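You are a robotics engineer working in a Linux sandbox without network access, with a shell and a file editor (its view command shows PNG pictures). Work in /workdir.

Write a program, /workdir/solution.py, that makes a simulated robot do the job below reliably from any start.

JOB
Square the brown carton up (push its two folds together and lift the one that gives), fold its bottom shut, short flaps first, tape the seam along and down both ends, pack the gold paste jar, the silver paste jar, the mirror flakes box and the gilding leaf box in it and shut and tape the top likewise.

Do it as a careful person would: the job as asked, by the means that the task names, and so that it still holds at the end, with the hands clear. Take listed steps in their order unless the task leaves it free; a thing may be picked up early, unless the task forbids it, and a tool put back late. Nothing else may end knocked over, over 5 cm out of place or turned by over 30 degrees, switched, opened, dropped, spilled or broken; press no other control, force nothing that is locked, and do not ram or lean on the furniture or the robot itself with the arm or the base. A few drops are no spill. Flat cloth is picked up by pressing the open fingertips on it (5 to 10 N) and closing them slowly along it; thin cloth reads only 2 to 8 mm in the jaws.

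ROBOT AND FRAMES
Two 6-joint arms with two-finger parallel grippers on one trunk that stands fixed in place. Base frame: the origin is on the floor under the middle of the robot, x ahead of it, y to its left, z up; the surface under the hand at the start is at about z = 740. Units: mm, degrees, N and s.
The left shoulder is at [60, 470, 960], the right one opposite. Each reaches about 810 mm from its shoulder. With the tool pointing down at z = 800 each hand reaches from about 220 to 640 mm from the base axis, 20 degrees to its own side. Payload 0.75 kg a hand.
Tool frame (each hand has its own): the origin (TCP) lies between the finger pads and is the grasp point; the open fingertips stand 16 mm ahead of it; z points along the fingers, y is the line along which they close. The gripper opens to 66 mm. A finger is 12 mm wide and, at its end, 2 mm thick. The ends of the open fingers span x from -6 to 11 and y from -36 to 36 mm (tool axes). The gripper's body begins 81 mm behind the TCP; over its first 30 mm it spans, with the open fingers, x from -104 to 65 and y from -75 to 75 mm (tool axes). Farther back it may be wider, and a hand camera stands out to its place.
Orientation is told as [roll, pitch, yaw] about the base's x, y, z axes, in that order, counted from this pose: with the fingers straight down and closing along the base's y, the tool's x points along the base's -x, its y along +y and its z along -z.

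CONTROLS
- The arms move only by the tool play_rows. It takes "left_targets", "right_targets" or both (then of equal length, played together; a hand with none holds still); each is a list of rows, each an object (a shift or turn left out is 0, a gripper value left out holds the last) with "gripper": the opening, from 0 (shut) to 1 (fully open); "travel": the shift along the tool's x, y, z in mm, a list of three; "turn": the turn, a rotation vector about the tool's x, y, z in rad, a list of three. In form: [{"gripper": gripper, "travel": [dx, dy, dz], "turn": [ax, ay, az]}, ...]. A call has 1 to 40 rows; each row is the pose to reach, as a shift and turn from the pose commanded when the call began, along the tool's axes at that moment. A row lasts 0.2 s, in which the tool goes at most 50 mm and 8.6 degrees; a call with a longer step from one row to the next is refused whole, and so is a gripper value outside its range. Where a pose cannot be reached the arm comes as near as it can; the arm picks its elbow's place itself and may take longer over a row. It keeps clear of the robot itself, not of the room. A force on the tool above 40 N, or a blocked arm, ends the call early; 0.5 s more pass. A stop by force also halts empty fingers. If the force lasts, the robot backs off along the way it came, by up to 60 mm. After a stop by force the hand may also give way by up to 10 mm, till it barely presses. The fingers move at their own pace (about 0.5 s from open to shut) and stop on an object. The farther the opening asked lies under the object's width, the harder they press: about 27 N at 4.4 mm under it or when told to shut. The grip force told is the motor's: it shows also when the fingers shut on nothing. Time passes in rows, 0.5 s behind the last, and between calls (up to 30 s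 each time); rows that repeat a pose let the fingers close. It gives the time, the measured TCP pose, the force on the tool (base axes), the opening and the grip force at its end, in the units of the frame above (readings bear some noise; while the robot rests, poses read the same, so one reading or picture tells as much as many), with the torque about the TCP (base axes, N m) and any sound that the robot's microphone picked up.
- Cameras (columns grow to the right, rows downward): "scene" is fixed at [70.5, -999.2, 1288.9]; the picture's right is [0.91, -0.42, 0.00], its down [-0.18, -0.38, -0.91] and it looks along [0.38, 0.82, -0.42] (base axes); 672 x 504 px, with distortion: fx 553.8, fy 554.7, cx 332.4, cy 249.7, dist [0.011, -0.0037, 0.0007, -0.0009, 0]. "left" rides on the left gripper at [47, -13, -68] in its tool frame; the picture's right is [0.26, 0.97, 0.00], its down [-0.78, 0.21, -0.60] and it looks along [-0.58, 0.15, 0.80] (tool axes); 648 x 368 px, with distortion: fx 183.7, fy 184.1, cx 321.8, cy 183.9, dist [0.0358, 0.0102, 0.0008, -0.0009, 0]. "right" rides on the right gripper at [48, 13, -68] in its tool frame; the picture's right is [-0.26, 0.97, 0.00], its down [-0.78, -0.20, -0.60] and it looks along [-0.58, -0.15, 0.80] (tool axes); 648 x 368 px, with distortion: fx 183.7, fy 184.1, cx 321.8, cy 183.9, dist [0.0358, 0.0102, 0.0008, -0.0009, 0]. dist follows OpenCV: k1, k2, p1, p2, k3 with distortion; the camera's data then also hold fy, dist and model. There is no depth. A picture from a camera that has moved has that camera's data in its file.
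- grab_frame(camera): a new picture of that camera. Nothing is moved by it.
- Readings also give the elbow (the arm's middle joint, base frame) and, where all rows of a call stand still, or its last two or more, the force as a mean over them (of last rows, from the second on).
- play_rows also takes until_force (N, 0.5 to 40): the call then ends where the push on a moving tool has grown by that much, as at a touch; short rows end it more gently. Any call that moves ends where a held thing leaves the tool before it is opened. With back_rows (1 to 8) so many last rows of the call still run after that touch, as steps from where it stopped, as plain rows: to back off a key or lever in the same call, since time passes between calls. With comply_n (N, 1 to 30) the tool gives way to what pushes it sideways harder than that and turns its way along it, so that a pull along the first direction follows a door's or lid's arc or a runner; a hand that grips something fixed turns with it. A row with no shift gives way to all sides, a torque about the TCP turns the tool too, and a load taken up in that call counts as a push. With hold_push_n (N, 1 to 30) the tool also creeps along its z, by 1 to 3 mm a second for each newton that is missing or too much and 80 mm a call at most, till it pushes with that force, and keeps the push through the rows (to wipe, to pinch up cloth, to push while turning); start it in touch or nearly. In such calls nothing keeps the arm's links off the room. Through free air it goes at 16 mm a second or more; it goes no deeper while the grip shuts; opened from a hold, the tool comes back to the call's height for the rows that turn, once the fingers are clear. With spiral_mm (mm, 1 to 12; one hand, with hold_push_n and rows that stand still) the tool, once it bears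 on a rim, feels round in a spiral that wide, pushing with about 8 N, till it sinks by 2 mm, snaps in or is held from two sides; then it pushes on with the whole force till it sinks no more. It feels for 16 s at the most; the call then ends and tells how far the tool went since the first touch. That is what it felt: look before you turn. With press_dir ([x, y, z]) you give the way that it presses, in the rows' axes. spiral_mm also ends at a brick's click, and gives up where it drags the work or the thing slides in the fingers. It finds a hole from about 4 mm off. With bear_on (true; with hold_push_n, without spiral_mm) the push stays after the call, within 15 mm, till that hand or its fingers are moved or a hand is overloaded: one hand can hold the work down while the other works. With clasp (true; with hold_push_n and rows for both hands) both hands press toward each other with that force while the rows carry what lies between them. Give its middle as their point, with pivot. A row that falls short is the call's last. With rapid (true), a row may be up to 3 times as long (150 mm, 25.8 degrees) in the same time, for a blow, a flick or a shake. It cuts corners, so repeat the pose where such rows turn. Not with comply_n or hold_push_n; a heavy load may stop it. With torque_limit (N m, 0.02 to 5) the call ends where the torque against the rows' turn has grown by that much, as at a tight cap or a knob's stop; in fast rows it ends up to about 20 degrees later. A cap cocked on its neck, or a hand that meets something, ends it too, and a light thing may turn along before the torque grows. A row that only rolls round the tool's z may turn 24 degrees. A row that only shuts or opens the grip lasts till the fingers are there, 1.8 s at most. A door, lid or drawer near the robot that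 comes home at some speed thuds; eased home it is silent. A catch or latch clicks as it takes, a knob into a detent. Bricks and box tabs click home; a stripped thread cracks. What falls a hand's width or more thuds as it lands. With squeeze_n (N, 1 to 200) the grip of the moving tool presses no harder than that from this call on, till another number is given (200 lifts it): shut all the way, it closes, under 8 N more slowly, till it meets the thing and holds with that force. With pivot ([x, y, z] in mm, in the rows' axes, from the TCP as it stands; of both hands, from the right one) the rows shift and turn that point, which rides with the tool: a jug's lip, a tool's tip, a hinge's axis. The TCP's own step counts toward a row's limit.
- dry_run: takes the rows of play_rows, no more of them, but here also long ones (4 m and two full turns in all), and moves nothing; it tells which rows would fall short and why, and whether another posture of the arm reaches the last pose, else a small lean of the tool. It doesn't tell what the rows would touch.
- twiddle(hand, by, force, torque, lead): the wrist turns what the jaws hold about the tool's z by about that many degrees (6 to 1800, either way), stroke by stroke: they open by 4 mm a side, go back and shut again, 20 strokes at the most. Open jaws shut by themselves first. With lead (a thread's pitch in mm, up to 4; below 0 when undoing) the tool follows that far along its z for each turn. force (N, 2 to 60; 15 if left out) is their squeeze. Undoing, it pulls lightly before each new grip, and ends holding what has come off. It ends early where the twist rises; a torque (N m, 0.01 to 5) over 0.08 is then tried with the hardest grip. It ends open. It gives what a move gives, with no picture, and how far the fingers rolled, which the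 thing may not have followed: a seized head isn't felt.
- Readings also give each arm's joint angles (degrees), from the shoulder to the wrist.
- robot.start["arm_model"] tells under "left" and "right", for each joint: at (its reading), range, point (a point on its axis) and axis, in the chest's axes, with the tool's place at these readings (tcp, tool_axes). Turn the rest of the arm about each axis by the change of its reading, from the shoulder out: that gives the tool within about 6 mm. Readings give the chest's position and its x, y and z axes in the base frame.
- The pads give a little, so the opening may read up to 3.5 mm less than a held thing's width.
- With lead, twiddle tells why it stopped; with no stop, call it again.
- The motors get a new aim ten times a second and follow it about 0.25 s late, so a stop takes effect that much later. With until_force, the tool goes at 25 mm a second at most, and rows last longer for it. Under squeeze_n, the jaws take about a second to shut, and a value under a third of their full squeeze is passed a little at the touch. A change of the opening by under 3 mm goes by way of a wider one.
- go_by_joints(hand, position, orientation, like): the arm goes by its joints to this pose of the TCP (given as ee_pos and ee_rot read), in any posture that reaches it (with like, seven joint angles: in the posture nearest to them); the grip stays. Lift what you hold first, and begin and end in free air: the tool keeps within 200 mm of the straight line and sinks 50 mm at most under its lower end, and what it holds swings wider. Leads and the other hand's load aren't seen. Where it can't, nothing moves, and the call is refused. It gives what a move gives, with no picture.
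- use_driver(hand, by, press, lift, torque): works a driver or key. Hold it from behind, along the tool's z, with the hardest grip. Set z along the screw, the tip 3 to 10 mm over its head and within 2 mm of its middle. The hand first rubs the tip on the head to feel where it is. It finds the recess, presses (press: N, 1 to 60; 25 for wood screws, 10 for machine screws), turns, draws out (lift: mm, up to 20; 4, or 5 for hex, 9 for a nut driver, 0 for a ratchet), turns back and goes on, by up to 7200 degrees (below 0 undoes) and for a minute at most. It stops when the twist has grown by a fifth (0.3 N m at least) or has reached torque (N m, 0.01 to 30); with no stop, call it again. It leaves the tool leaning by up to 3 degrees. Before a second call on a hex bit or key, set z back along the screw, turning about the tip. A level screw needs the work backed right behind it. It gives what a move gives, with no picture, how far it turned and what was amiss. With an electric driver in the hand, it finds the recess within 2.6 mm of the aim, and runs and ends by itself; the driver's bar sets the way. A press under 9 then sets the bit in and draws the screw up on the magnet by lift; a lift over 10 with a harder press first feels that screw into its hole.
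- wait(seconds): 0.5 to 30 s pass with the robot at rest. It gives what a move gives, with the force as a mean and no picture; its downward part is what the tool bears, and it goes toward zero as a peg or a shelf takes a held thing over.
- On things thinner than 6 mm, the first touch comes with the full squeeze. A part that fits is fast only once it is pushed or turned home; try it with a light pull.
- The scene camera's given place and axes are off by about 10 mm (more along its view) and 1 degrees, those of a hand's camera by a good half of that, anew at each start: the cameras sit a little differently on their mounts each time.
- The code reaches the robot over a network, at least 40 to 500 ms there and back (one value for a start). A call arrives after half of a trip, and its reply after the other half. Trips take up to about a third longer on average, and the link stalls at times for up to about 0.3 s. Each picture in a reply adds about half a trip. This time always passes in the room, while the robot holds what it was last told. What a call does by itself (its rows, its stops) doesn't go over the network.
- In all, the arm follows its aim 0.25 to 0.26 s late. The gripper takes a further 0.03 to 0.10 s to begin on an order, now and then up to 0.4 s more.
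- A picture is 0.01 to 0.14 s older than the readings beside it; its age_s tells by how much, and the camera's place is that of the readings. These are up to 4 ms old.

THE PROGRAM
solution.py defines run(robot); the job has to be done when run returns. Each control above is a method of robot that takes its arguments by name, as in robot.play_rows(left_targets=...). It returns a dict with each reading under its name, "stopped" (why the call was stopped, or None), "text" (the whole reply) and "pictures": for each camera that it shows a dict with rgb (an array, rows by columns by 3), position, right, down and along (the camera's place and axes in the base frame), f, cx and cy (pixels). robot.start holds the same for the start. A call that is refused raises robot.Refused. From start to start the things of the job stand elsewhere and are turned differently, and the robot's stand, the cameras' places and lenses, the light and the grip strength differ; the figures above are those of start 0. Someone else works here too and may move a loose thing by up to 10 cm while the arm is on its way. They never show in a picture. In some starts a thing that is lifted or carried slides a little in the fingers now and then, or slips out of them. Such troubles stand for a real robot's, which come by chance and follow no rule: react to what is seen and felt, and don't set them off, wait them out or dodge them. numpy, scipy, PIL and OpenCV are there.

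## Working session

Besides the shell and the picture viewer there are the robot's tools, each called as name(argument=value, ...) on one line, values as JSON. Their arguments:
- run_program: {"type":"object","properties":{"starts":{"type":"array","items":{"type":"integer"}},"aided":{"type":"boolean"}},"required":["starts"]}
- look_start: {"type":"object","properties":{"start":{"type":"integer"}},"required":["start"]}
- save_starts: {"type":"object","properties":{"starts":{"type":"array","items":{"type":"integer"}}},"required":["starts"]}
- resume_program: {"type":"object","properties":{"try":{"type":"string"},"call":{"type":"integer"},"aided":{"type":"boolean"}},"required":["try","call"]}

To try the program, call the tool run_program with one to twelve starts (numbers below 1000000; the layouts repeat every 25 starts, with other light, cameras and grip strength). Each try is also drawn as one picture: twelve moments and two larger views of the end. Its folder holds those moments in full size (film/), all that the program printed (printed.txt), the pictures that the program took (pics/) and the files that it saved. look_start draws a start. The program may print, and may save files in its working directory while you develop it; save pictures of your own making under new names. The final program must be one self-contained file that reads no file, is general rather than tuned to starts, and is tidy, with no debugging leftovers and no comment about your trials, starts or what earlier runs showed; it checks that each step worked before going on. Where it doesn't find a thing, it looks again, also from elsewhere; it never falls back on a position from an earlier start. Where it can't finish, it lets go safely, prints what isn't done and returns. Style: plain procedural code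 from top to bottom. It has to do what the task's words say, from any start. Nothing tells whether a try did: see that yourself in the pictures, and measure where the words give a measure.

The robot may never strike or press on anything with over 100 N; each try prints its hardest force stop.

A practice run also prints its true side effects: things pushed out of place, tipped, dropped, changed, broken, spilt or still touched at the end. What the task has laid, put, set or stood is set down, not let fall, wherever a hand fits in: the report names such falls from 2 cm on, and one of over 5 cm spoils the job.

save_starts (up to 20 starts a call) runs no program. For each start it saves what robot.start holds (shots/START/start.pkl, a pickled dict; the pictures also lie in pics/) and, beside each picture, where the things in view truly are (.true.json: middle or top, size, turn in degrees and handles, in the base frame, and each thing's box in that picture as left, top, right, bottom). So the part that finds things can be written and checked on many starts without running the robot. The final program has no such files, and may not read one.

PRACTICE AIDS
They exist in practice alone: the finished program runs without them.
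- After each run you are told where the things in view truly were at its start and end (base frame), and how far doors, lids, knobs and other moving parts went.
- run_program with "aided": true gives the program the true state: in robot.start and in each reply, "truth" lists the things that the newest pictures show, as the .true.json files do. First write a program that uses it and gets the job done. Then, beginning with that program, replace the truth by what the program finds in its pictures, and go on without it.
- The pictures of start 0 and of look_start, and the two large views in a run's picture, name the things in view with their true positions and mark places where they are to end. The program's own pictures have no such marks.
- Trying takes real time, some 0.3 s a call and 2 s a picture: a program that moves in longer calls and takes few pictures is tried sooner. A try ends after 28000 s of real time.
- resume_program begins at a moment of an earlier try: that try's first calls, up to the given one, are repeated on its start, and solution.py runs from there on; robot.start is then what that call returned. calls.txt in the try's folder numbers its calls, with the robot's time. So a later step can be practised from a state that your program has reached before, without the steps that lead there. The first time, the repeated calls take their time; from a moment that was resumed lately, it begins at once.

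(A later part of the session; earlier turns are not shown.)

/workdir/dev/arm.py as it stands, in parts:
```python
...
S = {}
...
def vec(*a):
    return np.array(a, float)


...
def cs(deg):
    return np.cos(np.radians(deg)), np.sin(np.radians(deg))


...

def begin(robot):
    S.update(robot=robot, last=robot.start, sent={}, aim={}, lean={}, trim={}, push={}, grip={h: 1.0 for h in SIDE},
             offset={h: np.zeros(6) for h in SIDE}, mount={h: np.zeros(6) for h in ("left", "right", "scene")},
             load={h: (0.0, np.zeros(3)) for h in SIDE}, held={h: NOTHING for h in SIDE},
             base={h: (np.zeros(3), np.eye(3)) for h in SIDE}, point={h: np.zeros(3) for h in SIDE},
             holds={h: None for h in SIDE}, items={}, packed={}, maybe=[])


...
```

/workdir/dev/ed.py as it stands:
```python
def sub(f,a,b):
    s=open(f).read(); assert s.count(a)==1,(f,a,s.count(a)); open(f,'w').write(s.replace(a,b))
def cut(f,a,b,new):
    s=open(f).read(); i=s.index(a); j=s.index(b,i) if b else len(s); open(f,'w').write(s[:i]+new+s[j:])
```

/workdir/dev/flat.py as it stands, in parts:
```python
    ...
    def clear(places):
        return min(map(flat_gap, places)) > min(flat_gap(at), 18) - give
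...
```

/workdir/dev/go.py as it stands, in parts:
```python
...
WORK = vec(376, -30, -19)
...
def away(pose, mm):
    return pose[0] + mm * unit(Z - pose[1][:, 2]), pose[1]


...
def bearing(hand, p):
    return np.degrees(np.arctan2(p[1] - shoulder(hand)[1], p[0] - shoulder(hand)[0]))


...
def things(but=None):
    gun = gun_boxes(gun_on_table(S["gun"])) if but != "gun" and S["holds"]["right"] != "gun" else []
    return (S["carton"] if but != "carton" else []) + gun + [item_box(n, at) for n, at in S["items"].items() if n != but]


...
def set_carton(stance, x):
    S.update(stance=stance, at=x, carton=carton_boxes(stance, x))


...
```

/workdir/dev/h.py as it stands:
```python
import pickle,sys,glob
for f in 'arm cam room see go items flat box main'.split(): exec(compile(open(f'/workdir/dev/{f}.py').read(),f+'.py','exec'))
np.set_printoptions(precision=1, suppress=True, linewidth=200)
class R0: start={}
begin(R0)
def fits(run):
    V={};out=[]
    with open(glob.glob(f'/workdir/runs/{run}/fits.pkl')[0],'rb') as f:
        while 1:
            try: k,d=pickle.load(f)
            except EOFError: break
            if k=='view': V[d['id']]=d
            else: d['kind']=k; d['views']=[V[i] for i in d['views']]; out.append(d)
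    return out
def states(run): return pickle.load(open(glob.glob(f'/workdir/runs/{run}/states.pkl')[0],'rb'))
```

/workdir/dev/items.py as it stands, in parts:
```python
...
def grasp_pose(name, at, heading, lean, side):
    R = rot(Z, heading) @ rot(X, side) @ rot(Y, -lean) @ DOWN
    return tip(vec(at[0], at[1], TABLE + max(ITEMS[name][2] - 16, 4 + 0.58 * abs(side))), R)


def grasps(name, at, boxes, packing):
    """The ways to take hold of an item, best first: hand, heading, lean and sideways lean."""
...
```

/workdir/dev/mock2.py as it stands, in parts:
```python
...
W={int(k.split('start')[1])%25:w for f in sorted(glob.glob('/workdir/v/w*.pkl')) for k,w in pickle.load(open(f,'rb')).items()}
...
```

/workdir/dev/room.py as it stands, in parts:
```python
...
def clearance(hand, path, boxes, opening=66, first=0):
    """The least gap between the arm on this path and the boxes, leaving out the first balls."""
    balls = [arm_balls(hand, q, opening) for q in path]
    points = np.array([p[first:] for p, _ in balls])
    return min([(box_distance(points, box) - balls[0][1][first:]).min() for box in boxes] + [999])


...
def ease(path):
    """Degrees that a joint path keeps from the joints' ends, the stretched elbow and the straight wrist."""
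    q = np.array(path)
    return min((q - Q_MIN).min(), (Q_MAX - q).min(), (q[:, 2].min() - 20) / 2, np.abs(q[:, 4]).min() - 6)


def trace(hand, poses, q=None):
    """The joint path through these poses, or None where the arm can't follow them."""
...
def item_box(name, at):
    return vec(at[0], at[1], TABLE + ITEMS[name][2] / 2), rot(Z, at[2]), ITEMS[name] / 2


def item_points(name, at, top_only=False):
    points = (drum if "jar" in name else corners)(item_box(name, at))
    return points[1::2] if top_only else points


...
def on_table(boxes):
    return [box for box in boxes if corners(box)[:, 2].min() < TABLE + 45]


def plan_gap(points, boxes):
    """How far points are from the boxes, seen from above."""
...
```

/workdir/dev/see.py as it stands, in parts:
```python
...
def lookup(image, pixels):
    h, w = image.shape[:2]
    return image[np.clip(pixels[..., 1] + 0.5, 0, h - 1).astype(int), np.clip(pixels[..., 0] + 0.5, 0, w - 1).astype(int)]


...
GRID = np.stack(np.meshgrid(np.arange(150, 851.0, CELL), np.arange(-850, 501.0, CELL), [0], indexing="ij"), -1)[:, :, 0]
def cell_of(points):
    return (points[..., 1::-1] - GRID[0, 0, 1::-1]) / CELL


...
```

```bash
cd /workdir/dev; python3 - <<'E'
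exec(open('ed.py').read())
sub('arm.py','''def begin(robot):
''','''def begin(robot):
    S.clear()
''')
E
cat > t7.py <<'E'
exec(open('h.py').read())
import mock2
S.update(mock2.W[22]); name='gilding leaf box'; at=S['items'][name]; S['items']={name:at}; set_carton('upright',np.r_[WORK,90,0,0,-54,-54]); boxes=things(name); hand='left'
for far,turn in product((70,110),(0,-20,-40,-60,-80)):
    places = np.linspace(at, at - far * vec(*cs(bearing(hand, at) + turn), 0), 9)
    rims = np.array([item_points(name, place) for place in places])
    g=np.min([plan_gap(rims, on_table(boxes)), lookup(S["clutter"], cell_of(rims)), lookup(S["room"], cell_of(rims))], (1, 2))
    print(far,turn,places[-1].round(),g.round(),[any(grasps(name, places[-1], boxes, p)) for p in (1,0)])
for lean,off,side in product((15,30,42),(0,-14),(-7,0,7)):
    pose=grasp_pose(name,at,15+off,lean,side); p=trace(hand,[pose,away(pose,70)])
    if p: print(lean,off,side,round(ease(p)),round(clearance(hand,p,boxes)),end=' | ')
im=np.dstack([np.uint8(np.minimum(S['room'],60)*4),np.uint8(np.minimum(S['clutter'],60)*4),np.uint8(plan_gap(GRID,[item_box(n,a) for n,a in mock2.W[22]['items'].items()])<0)*255])
cv2.imwrite('../v/a.png',cv2.resize(im[::-1,::-1],None,fx=2,fy=2))
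E
python3 t7.py
```

```text
70 0 [497. 118. 195.] [ 39. 453.  75.] [True, True]
70 -20 [515. 134. 195.] [ 39. 453.  60.] [True, True]
70 -40 [538. 143. 195.] [ 39. 453.  50.] [True, True]
70 -60 [562. 144. 195.] [ 39. 453.  50.] [True, True]
70 -80 [585. 136. 195.] [ 39. 453.  60.] [True, True]
110 0 [466. 143. 195.] [ 39. 453.  50.] [True, True]
110 -20 [495. 169. 195.] [ 39. 453.  25.] [True, True]
110 -40 [530. 182. 195.] [ 39. 453.  15.] [True, True]
110 -60 [568. 183. 195.] [ 39. 453.  10.] [True, True]
110 -80 [605. 171. 195.] [ 39. 453.  25.] [True, True]
15 0 -7 8 -6 | 15 0 0 -2 -12 | 15 -14 -7 10 1 | 15 -14 0 4 -10 | 30 0 -7 12 -29 | 30 0 0 7 -32 | 30 0 7 -1 -25 | 30 -14 -7 16 -16 | 30 -14 0 13 -29 | 30 -14 7 8 -31 | 42 0 -7 12 -29 | 42 0 0 9 -35 | 42 0 7 3 -30 | 42 -14 -7 17 -33 | 42 -14 0 15 -27 | 42 -14 7 11 -32 | 
```

View /workdir/v/a.png

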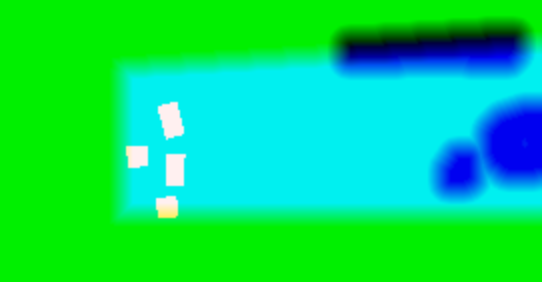

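```bash
cd /workdir/dev && wc -l arm.py cam.py room.py see.py go.py items.py flat.py box.py main.py dbg2.py && cat mk2.sh && cat main.py
```

```text
  310 arm.py
   46 cam.py
  133 room.py
  311 see.py
  209 go.py
  181 items.py
  202 flat.py
  442 box.py
   46 main.py
  132 dbg2.py
 2012 total
#!/bin/bash
# mk2.sh [LAST step] [RETRY] [resume run] [resume call] ; "final" builds the clean file
cd /workdir/dev; cat arm.py cam.py room.py see.py go.py items.py flat.py box.py main.py > ../solution.py
if [ "$1" != final ]; then
echo "LAST=${1:-99}; RETRY=${2:-0}; INSPECT=${3:-0}" >> ../solution.py; cat dbg2.py >> ../solution.py; fi
mkdir -p /tmp/mock; cd /tmp/mock; python3 -c "exec(open('/workdir/solution.py').read())" && python3 -m pyflakes /workdir/solution.py 2>/dev/null | head; wc -l /workdir/solution.py


def get_clear():
    """After a mishap: stop pushing, lift the hands and put back what they hold."""
    for hand in BOTH:
        reach = [mm for mm in (70, 35, 10) if trace(hand, [away(aim(hand), mm)], S["aim"][hand])]
        with suppress(Trouble):
            move({hand: away(aim(hand), max(reach, default=0))}, mm=10, push={hand: 0 * Z})
    for hand in BOTH:
        if S["holds"][hand] == "gun":
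            put_gun_back()
        elif S["holds"][hand]:
            _, name, at, pose = S["home"]
            if width(hand) > 25:
                travel({hand: away(pose, 70)})
                let_go(hand, pose)
                move({hand: away(pose, 65)})
            S["items"][name], S["holds"][hand], S["held"][hand] = at, None, NOTHING


def attempt(step):
    for k in range(4):
        try:
            if k:
                get_clear()
                if "stance" in S:
                    find_carton()
            return step()
        except (Trouble, S["robot"].Refused) as trouble:
            why = trouble
    return str(why)


def run(robot):
    begin(robot)
    for hand in BOTH:
        resync(hand)
    for k, (_, step) in enumerate(STEPS):
        why = attempt(step)
        if why:
            print(f"Stopped: {why}. Not done: {', '.join(name for name, _ in STEPS[k:])}.")
            with suppress(Trouble, robot.Refused):
                get_clear()
            break
    with suppress(Trouble, robot.Refused):
        travel(REST, OPEN)
```

```bash
cd /workdir/dev && cat items.py
```

```text
def zone(at, u0, u1, half):
    return block((vec(at[0], at[1], TABLE), rot(Z, at[2])), (u0 + u1) / 2 * X, ((u1 - u0) / 2, half, 1))


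WORK_ZONE = [zone(WORK, -118, 118, 88), zone(WORK, -175, 190, 42)]
OPEN_CARTON = carton_boxes("upright", np.r_[WORK, 90, 0, 0, -55, -55])


def fits_in(hand, pose, boxes, gap=6):
    """Whether the open hand can come down to this pose and leave it again."""
    path = trace(hand, [pose, away(pose, 70)])
    return bool(path) and ease(path) > 2.5 and min(clearance(hand, path, boxes + [STAND]), clearance(hand, path, [TABLE_TOP], first=12)) > gap


def grasp_pose(name, at, heading, lean, side):
    R = rot(Z, heading) @ rot(X, side) @ rot(Y, -lean) @ DOWN
    return tip(vec(at[0], at[1], TABLE + max(ITEMS[name][2] - 16, 4 + 0.58 * abs(side))), R)


def grasps(name, at, boxes, packing):
    """The ways to take hold of an item, best first: hand, heading, lean and sideways lean."""
    ways = []
    for hand in (hand for hand in BOTH if stretch(hand, at) < 760):
        ahead = bearing(hand, at)
        headings = [(ahead + turn, 0) for turn in range(-140, 141, 20)] if "jar" in name else [
            (at[2] + turn + off, off) for turn in (0, 180) for off in (0, -14, 14)]
        for (heading, off), lean, side in product(headings, (10, 18, 28) if packing else (-15, 0, 15, 30, 42), (0, -7, 7)):
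            turn = abs(wrap(heading - ahead))
            cost = abs(lean - 15) + 3 * abs(side) + 3 * abs(off) + turn / 6 + max(turn - 80, 0) / 2 + stretch(hand, at) / 10
            ways.append((cost, hand, heading, lean, side))
    return (way[1:] for way in sorted(ways) if fits_in(way[1], grasp_pose(name, at, *way[2:]), boxes))


def still_there(name, hand):
    before = S["items"][name]
    find_item(name, look(hand))
    return np.linalg.norm(S["items"][name][:2] - before[:2]) < 5


def take_item(name, plan):
    """Pick an item up. plan gives the grasp, and whatever goes with it, for where the item is."""
    for _ in range(6):
        way, rest = plan()
        hand, before = way[0], S["items"][name]
        travel({OTHER[hand]: REST[OTHER[hand]], hand: away(grasp_pose(name, before, *way[1:]), 65)}, {hand: 1})
        find_item(name, look(hand))
        at = S["items"][name]
        turn = wrap(at[2] - before[2], 180) * ("box" in name)
        pose = grasp_pose(name, at, way[1] + turn, *way[2:])
        if steps(aim(hand), away(pose, 65), 10, 8) > 1 or not trace(hand, [pose]):
            continue
        move({hand: away(pose, 32)}, mm=15)
        settle(hand, within=2.5)
        if still_there(name, hand) and steps(aim(hand), pose, 35, 1) < 1:
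            move({hand: pose}, mm=10)
            if tool(hand)[0][2] - pose[0][2] < 8 and -9 < jaws(hand, 0) - ITEMS[name][1] < 6:
                break
            jaws(hand, 1)
            move({hand: away(pose, 65)}, mm=20)
            find_item(name, look(hand))
    else:
        raise Trouble(f"I didn't get hold of the {name}")
    S["holds"][hand], S["held"][hand] = name, np.array([(3.5, 0, 16, ITEMS[name][0] / 2 + 2)])
    S["home"] = hand, name, S["items"].pop(name), pose
    move({hand: away(pose, 70)}, mm=20)
    return hand, rest


def plan_drag(name):
    """A hand, and its poses with the fingertips on the item, that draw the item to where it can be grasped."""
    at, boxes = S["items"][name], things(name)
    hands = sorted(BOTH, key=lambda hand: stretch(hand, at))
    for packing, far, turn, hand in product((True, False), (70, 110, 150, 200), sorted(range(-160, 161, 20), key=abs), hands):
        places = np.linspace(at, at - far * vec(*cs(bearing(hand, at) + turn), 0), 9)
        rims = np.array([item_points(name, place) for place in places])
        gaps = np.min([plan_gap(rims, on_table(boxes)), lookup(S["clutter"], cell_of(rims)), lookup(S["room"], cell_of(rims))], (0, 2))
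        if gaps[1:].min() < min(gaps[0], 8) - 1 or not all(any(grasps(name, place, boxes, packing)) for place in places[-2:]):
            continue
        points = np.array([vec(*p[:2] - 7 * ramp(stretch(hand, p), 735, 760) * vec(*cs(bearing(hand, p))), TABLE + ITEMS[name][2]) for p in places])
        leans = np.interp(stretch(hand, points), [450, 600, 700, 765], [0, 14, 39, 58])
        for more, heading in product((0, 12, -12, 25), (0, 30, -30, 70, -70)):
            poses = [tip(p, slant(rot(Z, bearing(hand, p)), 0, -lean - more, heading), (8, 0, 16)) for p, lean in zip(points, leans)]
            path = trace(hand, [up(poses[0], 40), *poses, up(poses[-1], 40)])
            if path and ease(path) > 1 and clearance(hand, path, boxes + [STAND, TABLE_TOP], 10) > 4:
                return hand, poses, places[-1]
    raise Trouble(f"I can't get at the {name}")


def drag(name):
    hand, poses, to = plan_drag(name)
    travel({OTHER[hand]: REST[OTHER[hand]], hand: up(poses[0], 40)}, {hand: 1})
    if still_there(name, hand) and steps(aim(hand), poses[0], 43, 1) < 1:
        move({hand: up(poses[0], 10)}, mm=8, grip={hand: 0.15})
        move({hand: poses[0]}, mm=3, push={hand: -7 * Z})
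        play({hand: solve(hand, [between(a, b, t) for a, b in zip(poses, poses[1:]) for t in (0.33, 0.67, 1)])})
        move({hand: up(poses[-1], 15)}, mm=5, push={hand: 0 * Z})
        move({hand: up(poses[-1], 50)}, grip={hand: 1})
        S["items"][name] = to
        find_item(name, look(hand))


def bring_in_reach(name):
    for _ in range(4):
        if not any(grasps(name, S["items"][name], things(name), False)):
            drag(name)


def let_go(hand, pose):
    """Lower the held item to this pose and open the fingers."""
    name = S["holds"][hand]
    if width(hand) < 25:
        raise Trouble(f"the {name} has slipped from the fingers")
    move({hand: pose}, mm=5)
    jaws(hand, (ITEMS[name][1] + 13) / 66)
    S["holds"][hand], S["held"][hand] = None, NOTHING


def parking(name, now, later):
    """The cheapest grasp and free place to put an item aside: outside the zones needed now and, if it can be, later."""
    at, boxes, found = S["items"][name], things(name), []
    for hand in BOTH:
        way = next((way for way in grasps(name, at, boxes, False) if way[0] == hand), None)
        cells = GRID[::2, ::2][stretch(hand, GRID[::2, ::2]) < 665]
        spots = np.vstack([np.c_[cells[:, :2], bearing(hand, cells.T) + turn] for turn in (0, -25, 25, -50, 50)])
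        half = 20 * ("box" in name) * np.c_[np.transpose(cs(spots[:, 2])), 0 * spots[:, 2]]
        ends = np.stack([spots - half, spots + half])
        free = ((lookup(S["room"], cell_of(ends)) > 28) & (lookup(S["clutter"], cell_of(ends)) > 65) & (plan_gap(ends, now) > 42)
                & (plan_gap(ends, boxes) > 46) & (plan_gap(ends, gun_boxes(gun_on_table(S["gun"]))) > 100)).all(0)
        cost = (np.linalg.norm(spots[:, :2] - at[:2], axis=1) + 2000 * (plan_gap(ends, later) < 42).any(0)
                + 3 * np.maximum(np.abs(stretch(hand, spots) - 450) - 120, 0) + 2 * np.abs(spots[:, 2] - bearing(hand, spots.T)))
        order = np.flatnonzero(free & bool(way))[np.argsort(cost[free & bool(way)])]
        for k in np.r_[order[:300], order[300::20]]:
            spot = spots[k]
            if fits_in(hand, grasp_pose(name, spot, spot[2], *way[2:]), boxes, 10) and (
                    cost[k] > 2000 or fits_in(hand, grasp_pose(name, spot, spot[2], 24, 0), OPEN_CARTON, 15)):
                found.append((cost[k] + 4 * way[2] + 6 * abs(way[3]), way, spot))
                break
    return min(found, key=lambda f: f[0], default=None)


def put_aside(name, now, later):
    def plan():
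        bring_in_reach(name)
        found = parking(name, now, later)
        if not found:
            raise Trouble(f"there is no room to put the {name} aside")
        _, way, to = found
        return way, (to, grasp_pose(name, to, to[2], *way[2:]))
    hand, (to, pose) = take_item(name, plan)
    travel({hand: away(pose, 70)})
    move({hand: away(pose, 18)}, mm=20)
    settle(hand, within=3)
    let_go(hand, pose)
    S["items"][name] = to
    move({hand: away(pose, 65)}, mm=20)
    find_item(name, look(hand))


def in_the_way(zones):
    return [name for name, at in S["items"].items() if plan_gap(np.vstack([item_points(name, at), at]), zones).min() < 4]


def make_room(now, later):
    """Move the items out of the zones needed now. Those that will be in the way later, or hard to pack, go too if there is
    a place where they can stay; the ones farthest from the right hand have the least choice and go first."""
    for _ in range(9):
        urgent = in_the_way(now)
        awkward = [n for n, at in S["items"].items() if n in in_the_way(later) or not any(grasps(n, at, OPEN_CARTON, True))]
        for name in sorted(set(urgent + awkward), key=lambda n: -stretch("right", S["items"][n])):
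            found = parking(name, now, later)
            if found and (name in urgent or found[0] < 2000):
                break
        else:
            if not urgent:
                return
            name = urgent[0]
        put_aside(name, now, later)
    if in_the_way(now):
        raise Trouble("I can't make room on the table")
```

```bash
cd /workdir/dev && cat arm.py cam.py
```

```text
from contextlib import suppress
from functools import partial
from itertools import product

import cv2
import numpy as np
from scipy.ndimage import correlate1d, gaussian_filter1d
from scipy.optimize import least_squares
from scipy.spatial.transform import Rotation as Rot

X, Y, Z = np.eye(3)
TABLE = 740.0
SIDE = {"left": -1, "right": 1}
DOWN = np.diag([-1.0, 1.0, -1.0])
FLANGE = np.array([[0, 0, 1.0], [0, 1, 0], [-1, 0, 0]])
HAND = 199.744
Q_MIN = np.array([-175, -104, 2, -175, -105, -175.0])
Q_MAX = np.array([175, 70, 178, 175, 126, 175.0])
# How far the servos give, in degrees per N m, and the dead band of their friction.
GIVE = np.array([0.3, 0.185, 0.12, 0.6, 0.3, 0.6])
STICK = np.array([0.13, 0.55, 0.42, 0.1, 0.2, 0.15])
STICK_LOAD = np.array([0, 0.08, 0, 0, 0, 0])
NOTHING = np.zeros((0, 4))

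S = {}


class Trouble(Exception):
    pass


def vec(*a):
    return np.array(a, float)


def unit(v):
    return np.asarray(v, float) / (np.linalg.norm(v, axis=-1, keepdims=True) + 1e-12)


def cs(deg):
    return np.cos(np.radians(deg)), np.sin(np.radians(deg))


def rot(axis, deg):
    return cv2.Rodrigues(np.asarray(axis, float) * np.radians(deg))[0]


def turn_of(R):
    return Rot.from_matrix(R).as_rotvec(degrees=True)


def wrap(a, period=360):
    return (a + period / 2) % period - period / 2


def frame(z, y):
    """Tool axes with the fingers along z and closing as nearly along y as can be."""
    z = unit(z)
    y = unit(y - z * (z @ y))
    return np.column_stack([np.cross(y, z), y, z])


def compose(a, b):
    return a[0] + a[1] @ b[0], a[1] @ b[1]


def inverse(a):
    return -a[1].T @ a[0], a[1].T


def nudge(a, x):
    return a[0] + x[:3], rot(x[3:6], 1) @ a[1]


def between(a, b, t):
    return a[0] + (b[0] - a[0]) * t, a[1] @ rot(turn_of(a[1].T @ b[1]), t)


def shoulder(hand):
    return vec(60, -470 * SIDE[hand], 960)


def chain(hand, q):
    """Tool pose, elbow, wrist and joint axes at the joint angles q."""
    s = SIDE[hand]
    R = rot(Z, s * q[0]) @ rot(Y, q[1])
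    elbow = shoulder(hand) + R @ vec(59.55, 0, 300)
    R = R @ rot(Y, q[2] - 90)
    wrist = elbow + 300 * R[:, 0]
    axes = [s * Z, R[:, 1], R[:, 1], s * R[:, 0]]
    R = R @ rot(X, s * q[3]) @ rot(Y, q[4])
    axes += [R[:, 1], s * R[:, 0]]
    R = R @ rot(X, s * q[5])
    return (wrist + HAND * R[:, 0], R @ FLANGE), elbow, wrist, np.array(axes)


def fk(hand, q):
    return chain(hand, q)[0]


def weight_torque(hand, q):
    (p, R), elbow, wrist, axes = chain(hand, q)
    base = shoulder(hand)
    kg, at = S["load"][hand]
    parts = [(0.79, base + 0.74 * (elbow - base), 2), (0.74, elbow + 0.57 * (wrist - elbow), 3),
             (0.81, p + R @ vec(-20, 0, -110), 6), (kg, p + R @ at, 6)]
    joints = np.array([base, base, elbow, wrist, wrist, wrist])
    torque = np.zeros(6)
    for mass, c, n in parts:
        arm = c - joints[:n]
        torque[:n] += mass * 9.81e-3 * (arm[:, 0] * axes[:n, 1] - arm[:, 1] * axes[:n, 0])
    return torque


def ik(hand, pose, near=None):
    """Joint angles for a tool pose (elbow up), or None where it is out of reach."""
    s = SIDE[hand]
    w = pose[0] - HAND * pose[1][:, 2] - shoulder(hand)
    d, upper = np.linalg.norm(w), np.hypot(59.55, 300)
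    if not 20 < d < upper + 300:
        return None
    waist, rise = np.degrees([np.arctan2(w[1], w[0]), np.arcsin(w[2] / d)])
    q1 = 90 - rise - np.degrees(np.arccos((upper**2 + d * d - 300**2) / (2 * upper * d)) + np.arctan2(59.55, 300))
    dip = np.degrees(np.arccos((300**2 + d * d - upper**2) / (600 * d))) - rise
    M = (rot(Z, waist) @ rot(Y, dip)).T @ pose[1] @ FLANGE.T
    a, b, c = np.degrees([np.arctan2(M[1, 0], -M[2, 0]), np.arccos(np.clip(M[0, 0], -1, 1)), np.arctan2(M[0, 1], M[0, 2])])
    ways = [vec(s * waist, q1, dip - q1 + 90, wrap(s * a + f), k * b, wrap(s * c + f)) for f, k in ((0, 1), (180, -1))]
    return ways[0] if near is None else min(ways, key=lambda q: np.abs(q - near).sum())


def read_pose(hand):
    r = S["last"]
    return vec(*r[hand + "_ee_pos"]), Rot.from_euler("xyz", r[hand + "_ee_rot"], degrees=True).as_matrix() @ DOWN


def read_joints(hand):
    told = np.delete(vec(*S["last"][hand + "_joint angles"]), 2)
    fine = ik(hand, read_pose(hand), told)
    return fine if fine is not None and np.abs(fine - told).max() < 0.5 else told


def true_joints(hand):
    return read_joints(hand) + S["offset"][hand]


def pose_at(hand, q):
    return compose(S["base"][hand], fk(hand, q))


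def joints_for(hand, pose, near=None):
    return ik(hand, compose(inverse(S["base"][hand]), pose), near)


def tool(hand):
    return pose_at(hand, true_joints(hand))


def aim(hand):
    return pose_at(hand, S["aim"][hand])


def width(hand):
    return S["last"][hand + "_gripper_width"]


def resend(hand):
    p, R = S["sent"][hand]
    S["last"] = S["robot"].go_by_joints(hand=hand, position=p.tolist(), like=S["last"][hand + "_joint angles"],
                                        orientation=Rot.from_matrix(R @ DOWN).as_euler("xyz", degrees=True).tolist())


def resync(hand):
    """Take the place where the arm stands as its aim, and tell it so."""
    for key in "lean", "trim":
        S[key][hand] = np.zeros(6)
    S["aim"][hand] = true_joints(hand)
    S["sent"][hand] = command(hand, S["aim"][hand], np.zeros(3))
    resend(hand)


def begin(robot):
    S.clear()
    S.update(robot=robot, last=robot.start, sent={}, aim={}, lean={}, trim={}, push={}, grip={h: 1.0 for h in SIDE},
             offset={h: np.zeros(6) for h in SIDE}, mount={h: np.zeros(6) for h in ("left", "right", "scene")},
             load={h: (0.0, np.zeros(3)) for h in SIDE}, held={h: NOTHING for h in SIDE},
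             base={h: (np.zeros(3), np.eye(3)) for h in SIDE}, point={h: np.zeros(3) for h in SIDE},
             holds={h: None for h in SIDE}, items={}, packed={}, maybe=[])


def push_torque(hand, q, force):
    (p, R), elbow, wrist, axes = chain(hand, q)
    return np.cross(axes, p + R @ S["point"][hand] - np.array([shoulder(hand)] * 2 + [elbow] + [wrist] * 3)) @ force / 1000


def command(hand, q, force, eased=False):
    """The pose to ask for so that the soft, sticky joints come to rest at q and push with this force."""
    S["lean"][hand] = np.clip(S["lean"][hand] + (q - S["aim"][hand]) / 0.12, -1, 1)
    S["aim"][hand], S["push"][hand] = q, force
    torque = push_torque(hand, q, force) - weight_torque(hand, q)
    ahead = S["lean"][hand] * (STICK + STICK_LOAD * np.abs(torque)) * (not eased)
    return fk(hand, q - S["offset"][hand] + GIVE * torque + ahead + S["trim"][hand])


def steps(a, b, mm, deg):
    return max(np.linalg.norm(b[0] - a[0]) / mm, np.linalg.norm(turn_of(a[1].T @ b[1])) / deg)


def send(poses):
    """Play rows that lead through these poses. Gives the reason if the call was stopped."""
    rows = {}
    for h in poses:
        moves = [compose(inverse(S["sent"][h]), pose) for pose in poses[h]]
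        rows[h + "_targets"] = [{"gripper": S["grip"][h], "travel": p.tolist(), "turn": np.radians(turn_of(R)).tolist()} for p, R in moves]
    S["last"] = S["robot"].play_rows(**rows)
    S["sent"].update({h: poses[h][-1] for h in poses})
    return S["last"]["stopped"]


def pace(hand, a, b):
    """The rows that a joint step takes; a stretched or laden arm goes slowly."""
    laden = S["load"][hand][0] > 0
    return max(abs(b[1] - a[1]) / 2.4, abs(b[2] - a[2]) / 4.5) * (laden or min(a[2], b[2]) < 50)


def play(paths, grip=None, push=None):
    """Play joint paths while the pushes change evenly. Friction in the joints reads as force, and a stop comes from how
    much that reading changes within a call, so a strained arm is eased in a call of its own first."""
    strained = [h for h in paths if np.linalg.norm(S["last"][h + "_contact_force"] + S["push"][h]) > 14]
    why = strained and send({h: [command(h, S["aim"][h], S["push"][h], True)] for h in strained})
    S["grip"].update(grip or {})
    count = max(map(len, paths.values()))
    paths = {h: np.array(path + path[-1:] * (count - len(path))) for h, path in paths.items()}
    push = {h: (push or {}).get(h, S["push"][h]) for h in paths}
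    forces = {h: np.linspace(S["push"][h], push[h], count + 1) for h in paths}
    asked = {h: [S["sent"][h]] for h in paths}
    for k in range(count):
        n = max(pace(h, S["aim"][h], paths[h][k]) for h in paths)
        new = {h: command(h, paths[h][k], forces[h][k + 1]) for h in paths}
        n = int(max(n, *(steps(asked[h][-1], new[h], 49, 8.4) for h in paths))) + 1
        for h in paths:
            asked[h] += [between(asked[h][-1], new[h], (i + 1) / n) for i in range(n)]
    for first in range(1, len(asked[h]), 40):
        why = why or send({h: asked[h][first:first + 40] for h in paths})
    if why:
        for h in SIDE:
            (resync if h in paths else resend)(h)
        if "left the tool" not in why or any(S["holds"].values()):
            raise Trouble(why)
        k = np.argmin(sum(np.abs(paths[h] - S["aim"][h]).sum(1) for h in paths))
        play({h: list(paths[h][k:]) for h in paths}, push=push)


def solve(hand, poses, q=None):
    q = S["aim"][hand] if q is None else q
    path = []
    for pose in poses:
        q = joints_for(hand, pose, q)
        if q is None or (q < Q_MIN + 1).any() or (q > Q_MAX - 1).any():
            raise Trouble(f"the {hand} hand can't reach {np.round(pose[0])}")
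        path.append(q)
    return path


def move(goals, mm=30, deg=7, grip=None, push=None):
    """Straight moves of one or both hands, at mm and deg a row."""
    n = int(max(steps(aim(h), g, mm, deg) for h, g in goals.items())) + 1
    play({h: solve(h, [between(aim(h), g, (k + 1) / n) for k in range(n)]) for h, g in goals.items()}, grip, push)


def swing_path(hand, goal, q0):
    """Joint path through free air: the wrist turns by its joints while the fingertips keep to a line."""
    q1, p0 = joints_for(hand, goal), pose_at(hand, q0)[0]
    if q1 is None:
        raise Trouble(f"the {hand} hand can't reach {np.round(goal[0])}")
    n = int(max(np.abs(q1 - q0).max() / 7.5, np.linalg.norm(goal[0] - p0) / 42)) + 1
    path = []
    for t in np.arange(1, n + 1) / n:
        q = q0 + (q1 - q0) * t
        low = p0[2] + (goal[0][2] - p0[2]) * t - pose_at(hand, q)[0][2]
        reach = np.linalg.norm((fk(hand, q)[0] - shoulder(hand))[:2])
        q[1] -= np.degrees(max(low, 0) / reach)
        path.append(q)
    return path


def swing(goals, grip=None):
    play({h: swing_path(h, g, S["aim"][h]) for h, g in goals.items()}, grip)


def hold(hands, rows=1, grip=None, push=None):
    play({h: [S["aim"][h]] * rows for h in hands}, grip, push)


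def jaws(hand, opening):
    hold([hand], 2, {hand: opening})
    return width(hand)


def settle(*hands, within=1.5):
    """In free air: creep on until the hands are where they were sent."""
    for _ in range(3):
        off = [h for h in hands if np.linalg.norm(tool(h)[0] - aim(h)[0]) > within]
        if not off:
            return
        for h in off:
            miss = S["aim"][h] - true_joints(h)
            stuck = miss * S["lean"][h] > 0
            S["trim"][h] = np.clip(np.where(stuck, S["trim"][h] + 0.8 * miss, 0.5 * S["trim"][h] + 0.3 * miss), -1.5, 1.5)
            S["lean"][h] = np.where(np.abs(miss) > 0.08, np.sign(miss), S["lean"][h])
        hold(off)


def told_camera(pic):
    U, _, V = np.linalg.svd(np.column_stack([pic["right"], pic["down"], pic["along"]]))
    return vec(*pic["position"]), U @ V


def view_of(name, pic):
    view = dict(pic, name=name, seat=told_camera(pic), arms={h: (read_joints(h), width(h)) for h in SIDE})
    if name in SIDE:
        view["seat"] = compose(inverse(read_pose(name)), view["seat"])
        view["q"], view["width"] = view["arms"].pop(name)
    return view


def camera(view):
    name = view["name"]
    seat = nudge(view["seat"], S["mount"][name])
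    return compose(pose_at(name, view["q"] + S["offset"][name]), seat) if name in SIDE else seat


def project(view, points, cam=None):
    p, R = cam or camera(view)
    c = (np.asarray(points, float) - p) @ R
    x, y = np.moveaxis(c[..., :2] / np.maximum(c[..., 2:], 1e-3), -1, 0)
    k1, k2, p1, p2 = view["dist"][:4]
    r = np.minimum(x * x + y * y, 9)
    x, y = np.clip(x, -9, 9), np.clip(y, -9, 9)
    d = 1 + k1 * r + k2 * r * r
    return np.stack([view["f"] * (x * d + 2 * p1 * x * y + p2 * (r + 2 * x * x)) + view["cx"],
                     view["fy"] * (y * d + p1 * (r + 2 * y * y) + 2 * p2 * x * y) + view["cy"]], -1)


def rays(view, pixels):
    K = np.array([[view["f"], 0, view["cx"]], [0, view["fy"], view["cy"]], [0, 0, 1]])
    xy = cv2.undistortPointsIter(np.asarray(pixels, float).reshape(-1, 1, 2), K, vec(*view["dist"]), None, None, (3, 30, 1e-5))
    return np.c_[xy[:, 0], np.ones(len(xy))] @ camera(view)[1].T


def on_level(view, pixels, z):
    d, p = rays(view, pixels), camera(view)[0]
    return p + d * ((z - p[2]) / d[:, 2:])


def in_picture(view, pixels, margin=3):
    return ((pixels > margin) & (pixels < vec(*view["rgb"].shape[1::-1]) - 1 - margin)).all(-1)
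```

```bash
cd /workdir/dev && cat room.py go.py
```

```text
def hand_balls(hand, opening):
    """Balls (x, y, z, radius in the tool's frame) that cover the hand; the first twelve are the fingers."""
    fingers = [(x, s * (opening / 2 + y), z, r) for x, y, z, r in ((3.5, 2, 11, 5), (2, 5, -5, 10), (-10, 12, -25, 11), (10, 12, -25, 11),
                                                                  (-16, 16, -48, 14), (16, 16, -48, 14)) for s in (-1, 1)]
    bar = [(x, y, -85, 16) for x in (-10, 10) for y in (-63, -38, -13, 13, 38, 63)]
    return np.array(fingers + bar + [(54, 13 * SIDE[hand], -82, 13), (33, 13 * SIDE[hand], -84, 9), (-92, 0, -113, 30),
                                     (-52, 0, -125, 20), (-8, 0, -120, 34), (0, 0, -155, 38), (0, 0, -200, 36)])


def arm_balls(hand, q, opening, held=None):
    pose, elbow, wrist, _ = chain(hand, q)
    balls = np.vstack([hand_balls(hand, opening), (held or S["held"])[hand]])
    t = np.arange(1, 7)[:, None] / 6
    points = np.vstack([pose[0] + balls[:, :3] @ pose[1].T, wrist + t * (elbow - wrist), elbow + t[:4] * (shoulder(hand) - elbow)])
    return S["base"][hand][0] + points @ S["base"][hand][1].T, np.r_[balls[:, 3], [36] * 10]


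def box_distance(points, box):
    p, R, half = box
    d = np.abs((points - p) @ R) - half
    return np.linalg.norm(np.maximum(d, 0), axis=-1) + np.minimum(d.max(-1), 0)


def clearance(hand, path, boxes, opening=66, first=0):
    """The least gap between the arm on this path and the boxes, leaving out the first balls."""
    balls = [arm_balls(hand, q, opening) for q in path]
    points = np.array([p[first:] for p, _ in balls])
    return min([(box_distance(points, box) - balls[0][1][first:]).min() for box in boxes] + [999])


def arm_gap(paths, opening=66):
    gaps = []
    for k in range(max(map(len, paths.values()))):
        (a, ra), (b, rb) = [arm_balls(h, paths[h][min(k, len(paths[h]) - 1)], opening) for h in SIDE]
        gaps.append((np.linalg.norm(a[:, None] - b, axis=2) - ra[:, None] - rb).min())
    return min(gaps)


def ease(path):
    """Degrees that a joint path keeps from the joints' ends, the stretched elbow and the straight wrist."""
    q = np.array(path)
    return min((q - Q_MIN).min(), (Q_MAX - q).min(), (q[:, 2].min() - 20) / 2, np.abs(q[:, 4]).min() - 6)


def trace(hand, poses, q=None):
    """The joint path through these poses, or None where the arm can't follow them."""
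    path = []
    for pose in poses:
        q = joints_for(hand, pose, q)
        if q is None or (path and np.abs(q - path[-1]).max() > 25):
            return None
        path.append(q)
    return path


TABLE_TOP = (vec(500, 0, TABLE - 100), np.eye(3), vec(1000, 2000, 100))
STAND = (vec(-120, 0, 733), np.eye(3), vec(300, 605, 100))
BOARD, FLAP = 3.4, 72
CORNERS = np.array([(x, y, z) for x in (-1, 1) for y in (-1, 1) for z in (-1, 1)])
ITEMS = {"gold paste jar": vec(52, 52, 36), "silver paste jar": vec(52, 52, 36),
         "mirror flakes box": vec(80, 46, 34), "gilding leaf box": vec(85, 50, 28)}
ROLLER, GUN_GRIP = vec(141.5, -51, 0), vec(-56, -17, 0)


def corners(box):
    return box[0] + (CORNERS * box[2]) @ box[1].T


def block(pose, middle, half):
    return pose[0] + pose[1] @ middle, pose[1], vec(*half)


def drum(box):
    ring = [(*cs(a), z) for a in range(0, 360, 15) for z in (-1, 1)]
    return box[0] + (ring * box[2]) @ box[1].T


def panels(C, wall=90, bends=(0,) * 8):
    """The carton's walls and flaps as boxes. C's x runs along the seam and its z toward the end whose flaps are the
    first four bends: the short ones at -x and +x, then the long ones at -y and +y."""
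    c, s = cs(wall)
    walls = [(-100 * X, vec(-s, -c, 0), 70, 41.6), (100 * X, vec(s, c, 0), 70, 41.6),
             (vec(70 * c, -70 * s, 0), -Y, 100, 45.5), (vec(-70 * c, 70 * s, 0), Y, 100, 45.5)]
    boxes = []
    for k, (middle, out, half, high) in enumerate(walls):
        middle, along = middle + out * BOARD / 2, vec(out[1], -out[0], 0)
        boxes.append((middle, np.column_stack([along, out, Z]), vec(half + 1, BOARD / 2, high + 1)))
        for end, bend in (1, bends[k]), (-1, bends[k + 4]):
            R = rot(along, end * bend) @ np.column_stack([along, out, Z])
            boxes.append((middle + end * (high * Z + FLAP / 2 * R[:, 2]), R, vec(half - 3, BOARD / 2, FLAP / 2)))
    return [compose(C, box) + box[2:] for box in boxes]


def lying(x, y, yaw, wall):
    """The carton's pose as it lies on a long wall with its middle at x, y; z is toward the top flaps."""
    c, s = cs(wall)
    return compose((vec(x, y, TABLE), rot(Z, yaw)), (vec(70 * c, 0, BOARD + 70 * s), rot(X, -90)))


def item_box(name, at):
    return vec(at[0], at[1], TABLE + ITEMS[name][2] / 2), rot(Z, at[2]), ITEMS[name] / 2


def item_points(name, at, top_only=False):
    points = (drum if "jar" in name else corners)(item_box(name, at))
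    return points[1::2] if top_only else points


def gun_on_table(at):
    return vec(at[0], at[1], TABLE + 29), rot(Z, at[2])


def gun_boxes(G):
    return [block(G, vec(-88, -17, 0), (65, 11, 17)), block(G, vec(36.5, 8.5, 0), (54, 54, 25)), block(G, vec(110, -40, 0), (44, 24, 29))]


def on_table(boxes):
    return [box for box in boxes if corners(box)[:, 2].min() < TABLE + 45]


def plan_gap(points, boxes):
    """How far points are from the boxes, seen from above."""
    gaps = [np.full(points.shape[:-1], 999.0)]
    for box in boxes:
        (x, y), size, yaw = cv2.minAreaRect(corners(box)[:, :2].astype(np.float32))
        gaps.append(box_distance(points, (vec(x, y, 0), rot(Z, yaw), vec(*size, 9999) / 2)))
    return np.min(gaps, 0)


def gun_parts(G):
    return [("handle", corners(gun_boxes(G)[0])), ("roll", drum(gun_boxes(G)[1]))]


BOTH = ("left", "right")
OTHER = {"left": "right", "right": "left"}
SHUT, OPEN = dict.fromkeys(BOTH, 0), dict.fromkeys(BOTH, 1)
WORK = vec(376, -30, -19)
REST = {h: (vec(310, -370 * SIDE[h], 1030), rot(Z, 20 * SIDE[h]) @ DOWN) for h in SIDE}


def tip(p, R, at=(3.5, 0, 16)):
    """The tool's pose that puts the fingertips at p."""
    return p - R @ at, R


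def up(pose, z):
    return pose[0] + z * Z, pose[1]


def away(pose, mm):
    return pose[0] + mm * unit(Z - pose[1][:, 2]), pose[1]


def slant(F, a, b, heading):
    """The tool pointing down, turned by heading and then tipped about F's x and y."""
    return F @ rot(vec(a, b, 0), 1) @ rot(Z, heading) @ DOWN


def bearing(hand, p):
    return np.degrees(np.arctan2(p[1] - shoulder(hand)[1], p[0] - shoulder(hand)[0]))


def stretch(hand, p):
    return np.linalg.norm(p[..., :2] - shoulder(hand)[:2], axis=-1)


def things(but=None):
    gun = gun_boxes(gun_on_table(S["gun"])) if but != "gun" and S["holds"]["right"] != "gun" else []
    return (S["carton"] if but != "carton" else []) + gun + [item_box(n, at) for n, at in S["items"].items() if n != but]


def route(hand, goal, other_q):
    """A joint path to the goal that keeps clear of everything, by way of higher places nearer the shoulder if need be."""
    start, best = aim(hand), (-999, None)
    for k, (rise, pull) in enumerate([(None, 0), (0, 15), (50, 30), (110, 70), (60, 150), (170, 130), (130, 240)]):
        stops = [] if rise is None else [
            (vec(*p[:2], max(start[0][2], goal[0][2]) + rise) - min(pull, stretch(hand, p) - 230) * vec(*cs(bearing(hand, p)), 0), R)
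            for p, R in (start, goal)]
        path = [S["aim"][hand]]
        try:
            for stop in stops + [goal]:
                path += swing_path(hand, stop, path[-1])
        except Trouble:
            continue
        opening = 66 * S["grip"][hand]
        gap = min(clearance(hand, path[1:], things() + [TABLE_TOP, STAND], opening), arm_gap({hand: path, OTHER[hand]: [other_q]}, opening))
        best = max(best, (gap - k / 2, path[1:]), key=lambda b: b[0])
        if gap > 15:
            break
    if best[0] < -8:
        raise Trouble(f"the {hand} hand has no clear way to {np.round(goal[0])}")
    return best[1]


def travel(goals, grip=None):
    """Move through free air, the hands in the order given where they can't go together."""
    ends, paths = dict(S["aim"]), {}
    S["grip"].update(grip or {})
    for hand, goal in goals.items():
        paths[hand] = route(hand, goal, ends[OTHER[hand]])
        ends[hand] = paths[hand][-1]
    if len(paths) == 1 or arm_gap(paths) > 15:
        return play(paths)
    for hand in paths:
        play({hand: paths[hand]})


def look(*names):
    return [view_of(name, S["robot"].grab_frame(camera=name)["pictures"][name]) for name in names]


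def gaze(hand, target, far=370, steep=47, aside=0):
    """A pose on the hand's own side from which its camera sees the target over the fingers."""
    R = rot(Z, bearing(hand, target) + aside) @ rot(Y, steep - 90) @ DOWN
    eye = target - far * R[:, 2]
    return tip(eye, R @ rot(Y, 12), (48, 13 * SIDE[hand], -68))


def look_at(target, steep=47, aside=0):
    """Pictures of a place from the scene camera and from each free hand that can get a view of it."""
    goals = {}
    for hand in BOTH:
        poses = [gaze(hand, target, far, s, aside) for far, s in ((370, steep), (350, 62), (330, 75), (450, 42), (560, 35))]
        for pose in poses * (not S["holds"][hand]):
            path = trace(hand, [pose])
            if path and ease(path) > 6 and stretch(hand, pose[0]) > 260:
                goals[hand] = pose
                break
    travel(goals, {hand: 1 for hand in goals})
    return look(*goals, "scene")


SURVEY = {"left": [(330, 260, 1000, 0, 10, 0), (260, 100, 970, -20, -10, -10), (300, 120, 910, -20, -30, -50),
                   (400, 100, 920, -30, 20, -120), (460, 280, 890, -40, 40, 10), (360, 140, 920, -50, 20, 30),
                   (280, 300, 980, -50, -40, 130), (300, 240, 940, -40, 30, 20)],
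          "right": [(380, -180, 1020, 0, 10, 30), (260, -160, 1000, 20, -20, 30), (280, -440, 1020, 10, -40, 60),
                    (400, -460, 940, 40, 10, 60), (330, -450, 1000, 0, 10, -10), (460, -460, 940, 50, -30, -110),
                    (260, -360, 960, 50, -30, -100), (400, -340, 980, 20, 10, 10)]}


def survey():
    """Look the table over from many sides, calibrate on the flat carton and find everything."""
    views = []
    for order in range(8), range(6, -1, -1):
        for k in order:
            swing({h: (vec(*p[k][:3]) + 25 * (order.step < 0) * Z, slant(np.eye(3), *p[k][3:])) for h, p in SURVEY.items()})
            views += look(*BOTH)
        views += look("scene")
        at, share = calibrate(views)
        if share > 0.6:
            break
    else:
        raise Trouble("I can't make out the flat carton")
    set_carton("lying", np.r_[at, 2.2])
    S["room"] = map_table(views)
    S["gun"] = spot_gun(views)[0]
    for name in sorted(ITEMS, key=lambda n: "silver" in n):
        S["items"][name], share = spot_item(name, views)
        if share < 0.35:
            find_item(name, [])
    S["clutter"] = map_clutter(views, things())


def find(what, at, fit_at, spot, views):
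    """Fit a thing where it was; if it isn't there, search the pictures, then pictures from other places."""
    last = vec(*at[:2], TABLE)
    if views:
        at, share = fit_at(at, views)
        if share > (0.28 if np.linalg.norm(at[:2] - last[:2]) < 6 else 0.45):
            return at
    for place in [last, last, vec(420, 120, TABLE), vec(520, -100, TABLE), vec(420, -380, TABLE)]:
        views = views[-4:] + look_at(place, 62, 25 * (-1)**len(views))
        at, share = spot(views)
        if share > 0.35:
            return at
    raise Trouble(f"I can't find the {what}")


def find_item(name, views):
    S["items"][name] = find(name, S["items"][name], lambda at, v: fit_item(name, at, v), lambda v: spot_item(name, v), views)


def carton_boxes(stance, x):
    """x holds the carton's place and turn, the angle between its walls and, standing, the bends of the upper flaps."""
    if stance == "lying":
        return panels(lying(*x), x[3])
    high, lower = (116.3, 0) if stance == "on its flaps" else (47.3, 90)
    return panels((vec(x[0], x[1], TABLE + high), rot(Z, x[2])), x[3], [*x[4:]] + [lower] * 4)


def set_carton(stance, x):
    S.update(stance=stance, at=x, carton=carton_boxes(stance, x))


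def set_bends(short, long):
    set_carton(S["stance"], np.r_[S["at"][:4], short, short, long, long])


def fit_carton(stance, x, views, wide=1):
    near = [("other", corners(box)) for box in things("carton")]
    sigma = np.r_[7 * wide, 7 * wide, 2.5 * wide**0.7, 3 if x[3] > 10 else 0.5, 7, 7, 7, 7][:len(x)]
    return fit(lambda v: carton_parts(carton_boxes(stance, v)) + near, x, sigma, views, 5 if wide == 1 else 10)


def find_carton():
    """Measure the carton from both sides, starting from how it should be or else from how it may be."""
    stance, at = S["stance"], S["at"]
    others = [np.r_[at[:3], wall] for wall in (2.2, 87, 65, 35)] if stance == "lying" else [
        np.r_[at[:4], a, a, b, c] for a, b, c in ((0, 0, 0), (80, 0, 0), (88, 45, 45), (88, 40, 0), (90, 90, 90), (0, -54, -54))]
    guesses = [(stance, at, 1), (stance, at, 3), *[(*m, 5) for m in S["maybe"]], *[(stance, x, 3) for x in others], (stance, at, 8)]
    for steep, aside in (47, 0), (62, 20), (40, -20):
        views = look_at(np.mean([box[0] for box in S["carton"]], 0), steep, aside)
        fits = []
        for stance, x, wide in guesses:
            fits.append((stance, *fit_carton(stance, x, views, wide)))
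            if fits[-1][2] > 0.7:
                break
        stance, x, share = max(fits, key=lambda f: f[2])
        if share > 0.5:
            S["maybe"] = []
            return set_carton(stance, x)
    raise Trouble("the carton isn't as it should be")


def same_place(a, b):
    return np.linalg.norm(a[:2] - b[:2]) < 8 and abs(a[2] - b[2]) < 3.5


def approach_carton(goals, grip):
    """Bring the hands up to the carton, and again if it has been moved meanwhile."""
    for _ in range(3):
        travel(goals(), grip)
        x, share = fit_carton(S["stance"], S["at"], look(*BOTH, "scene"))
        if share > 0.4 and same_place(x, S["at"]):
            return
        before = S["at"]
        find_carton()
        if same_place(before, S["at"]):
            return travel(goals(), grip)
    raise Trouble("the carton keeps moving")
```

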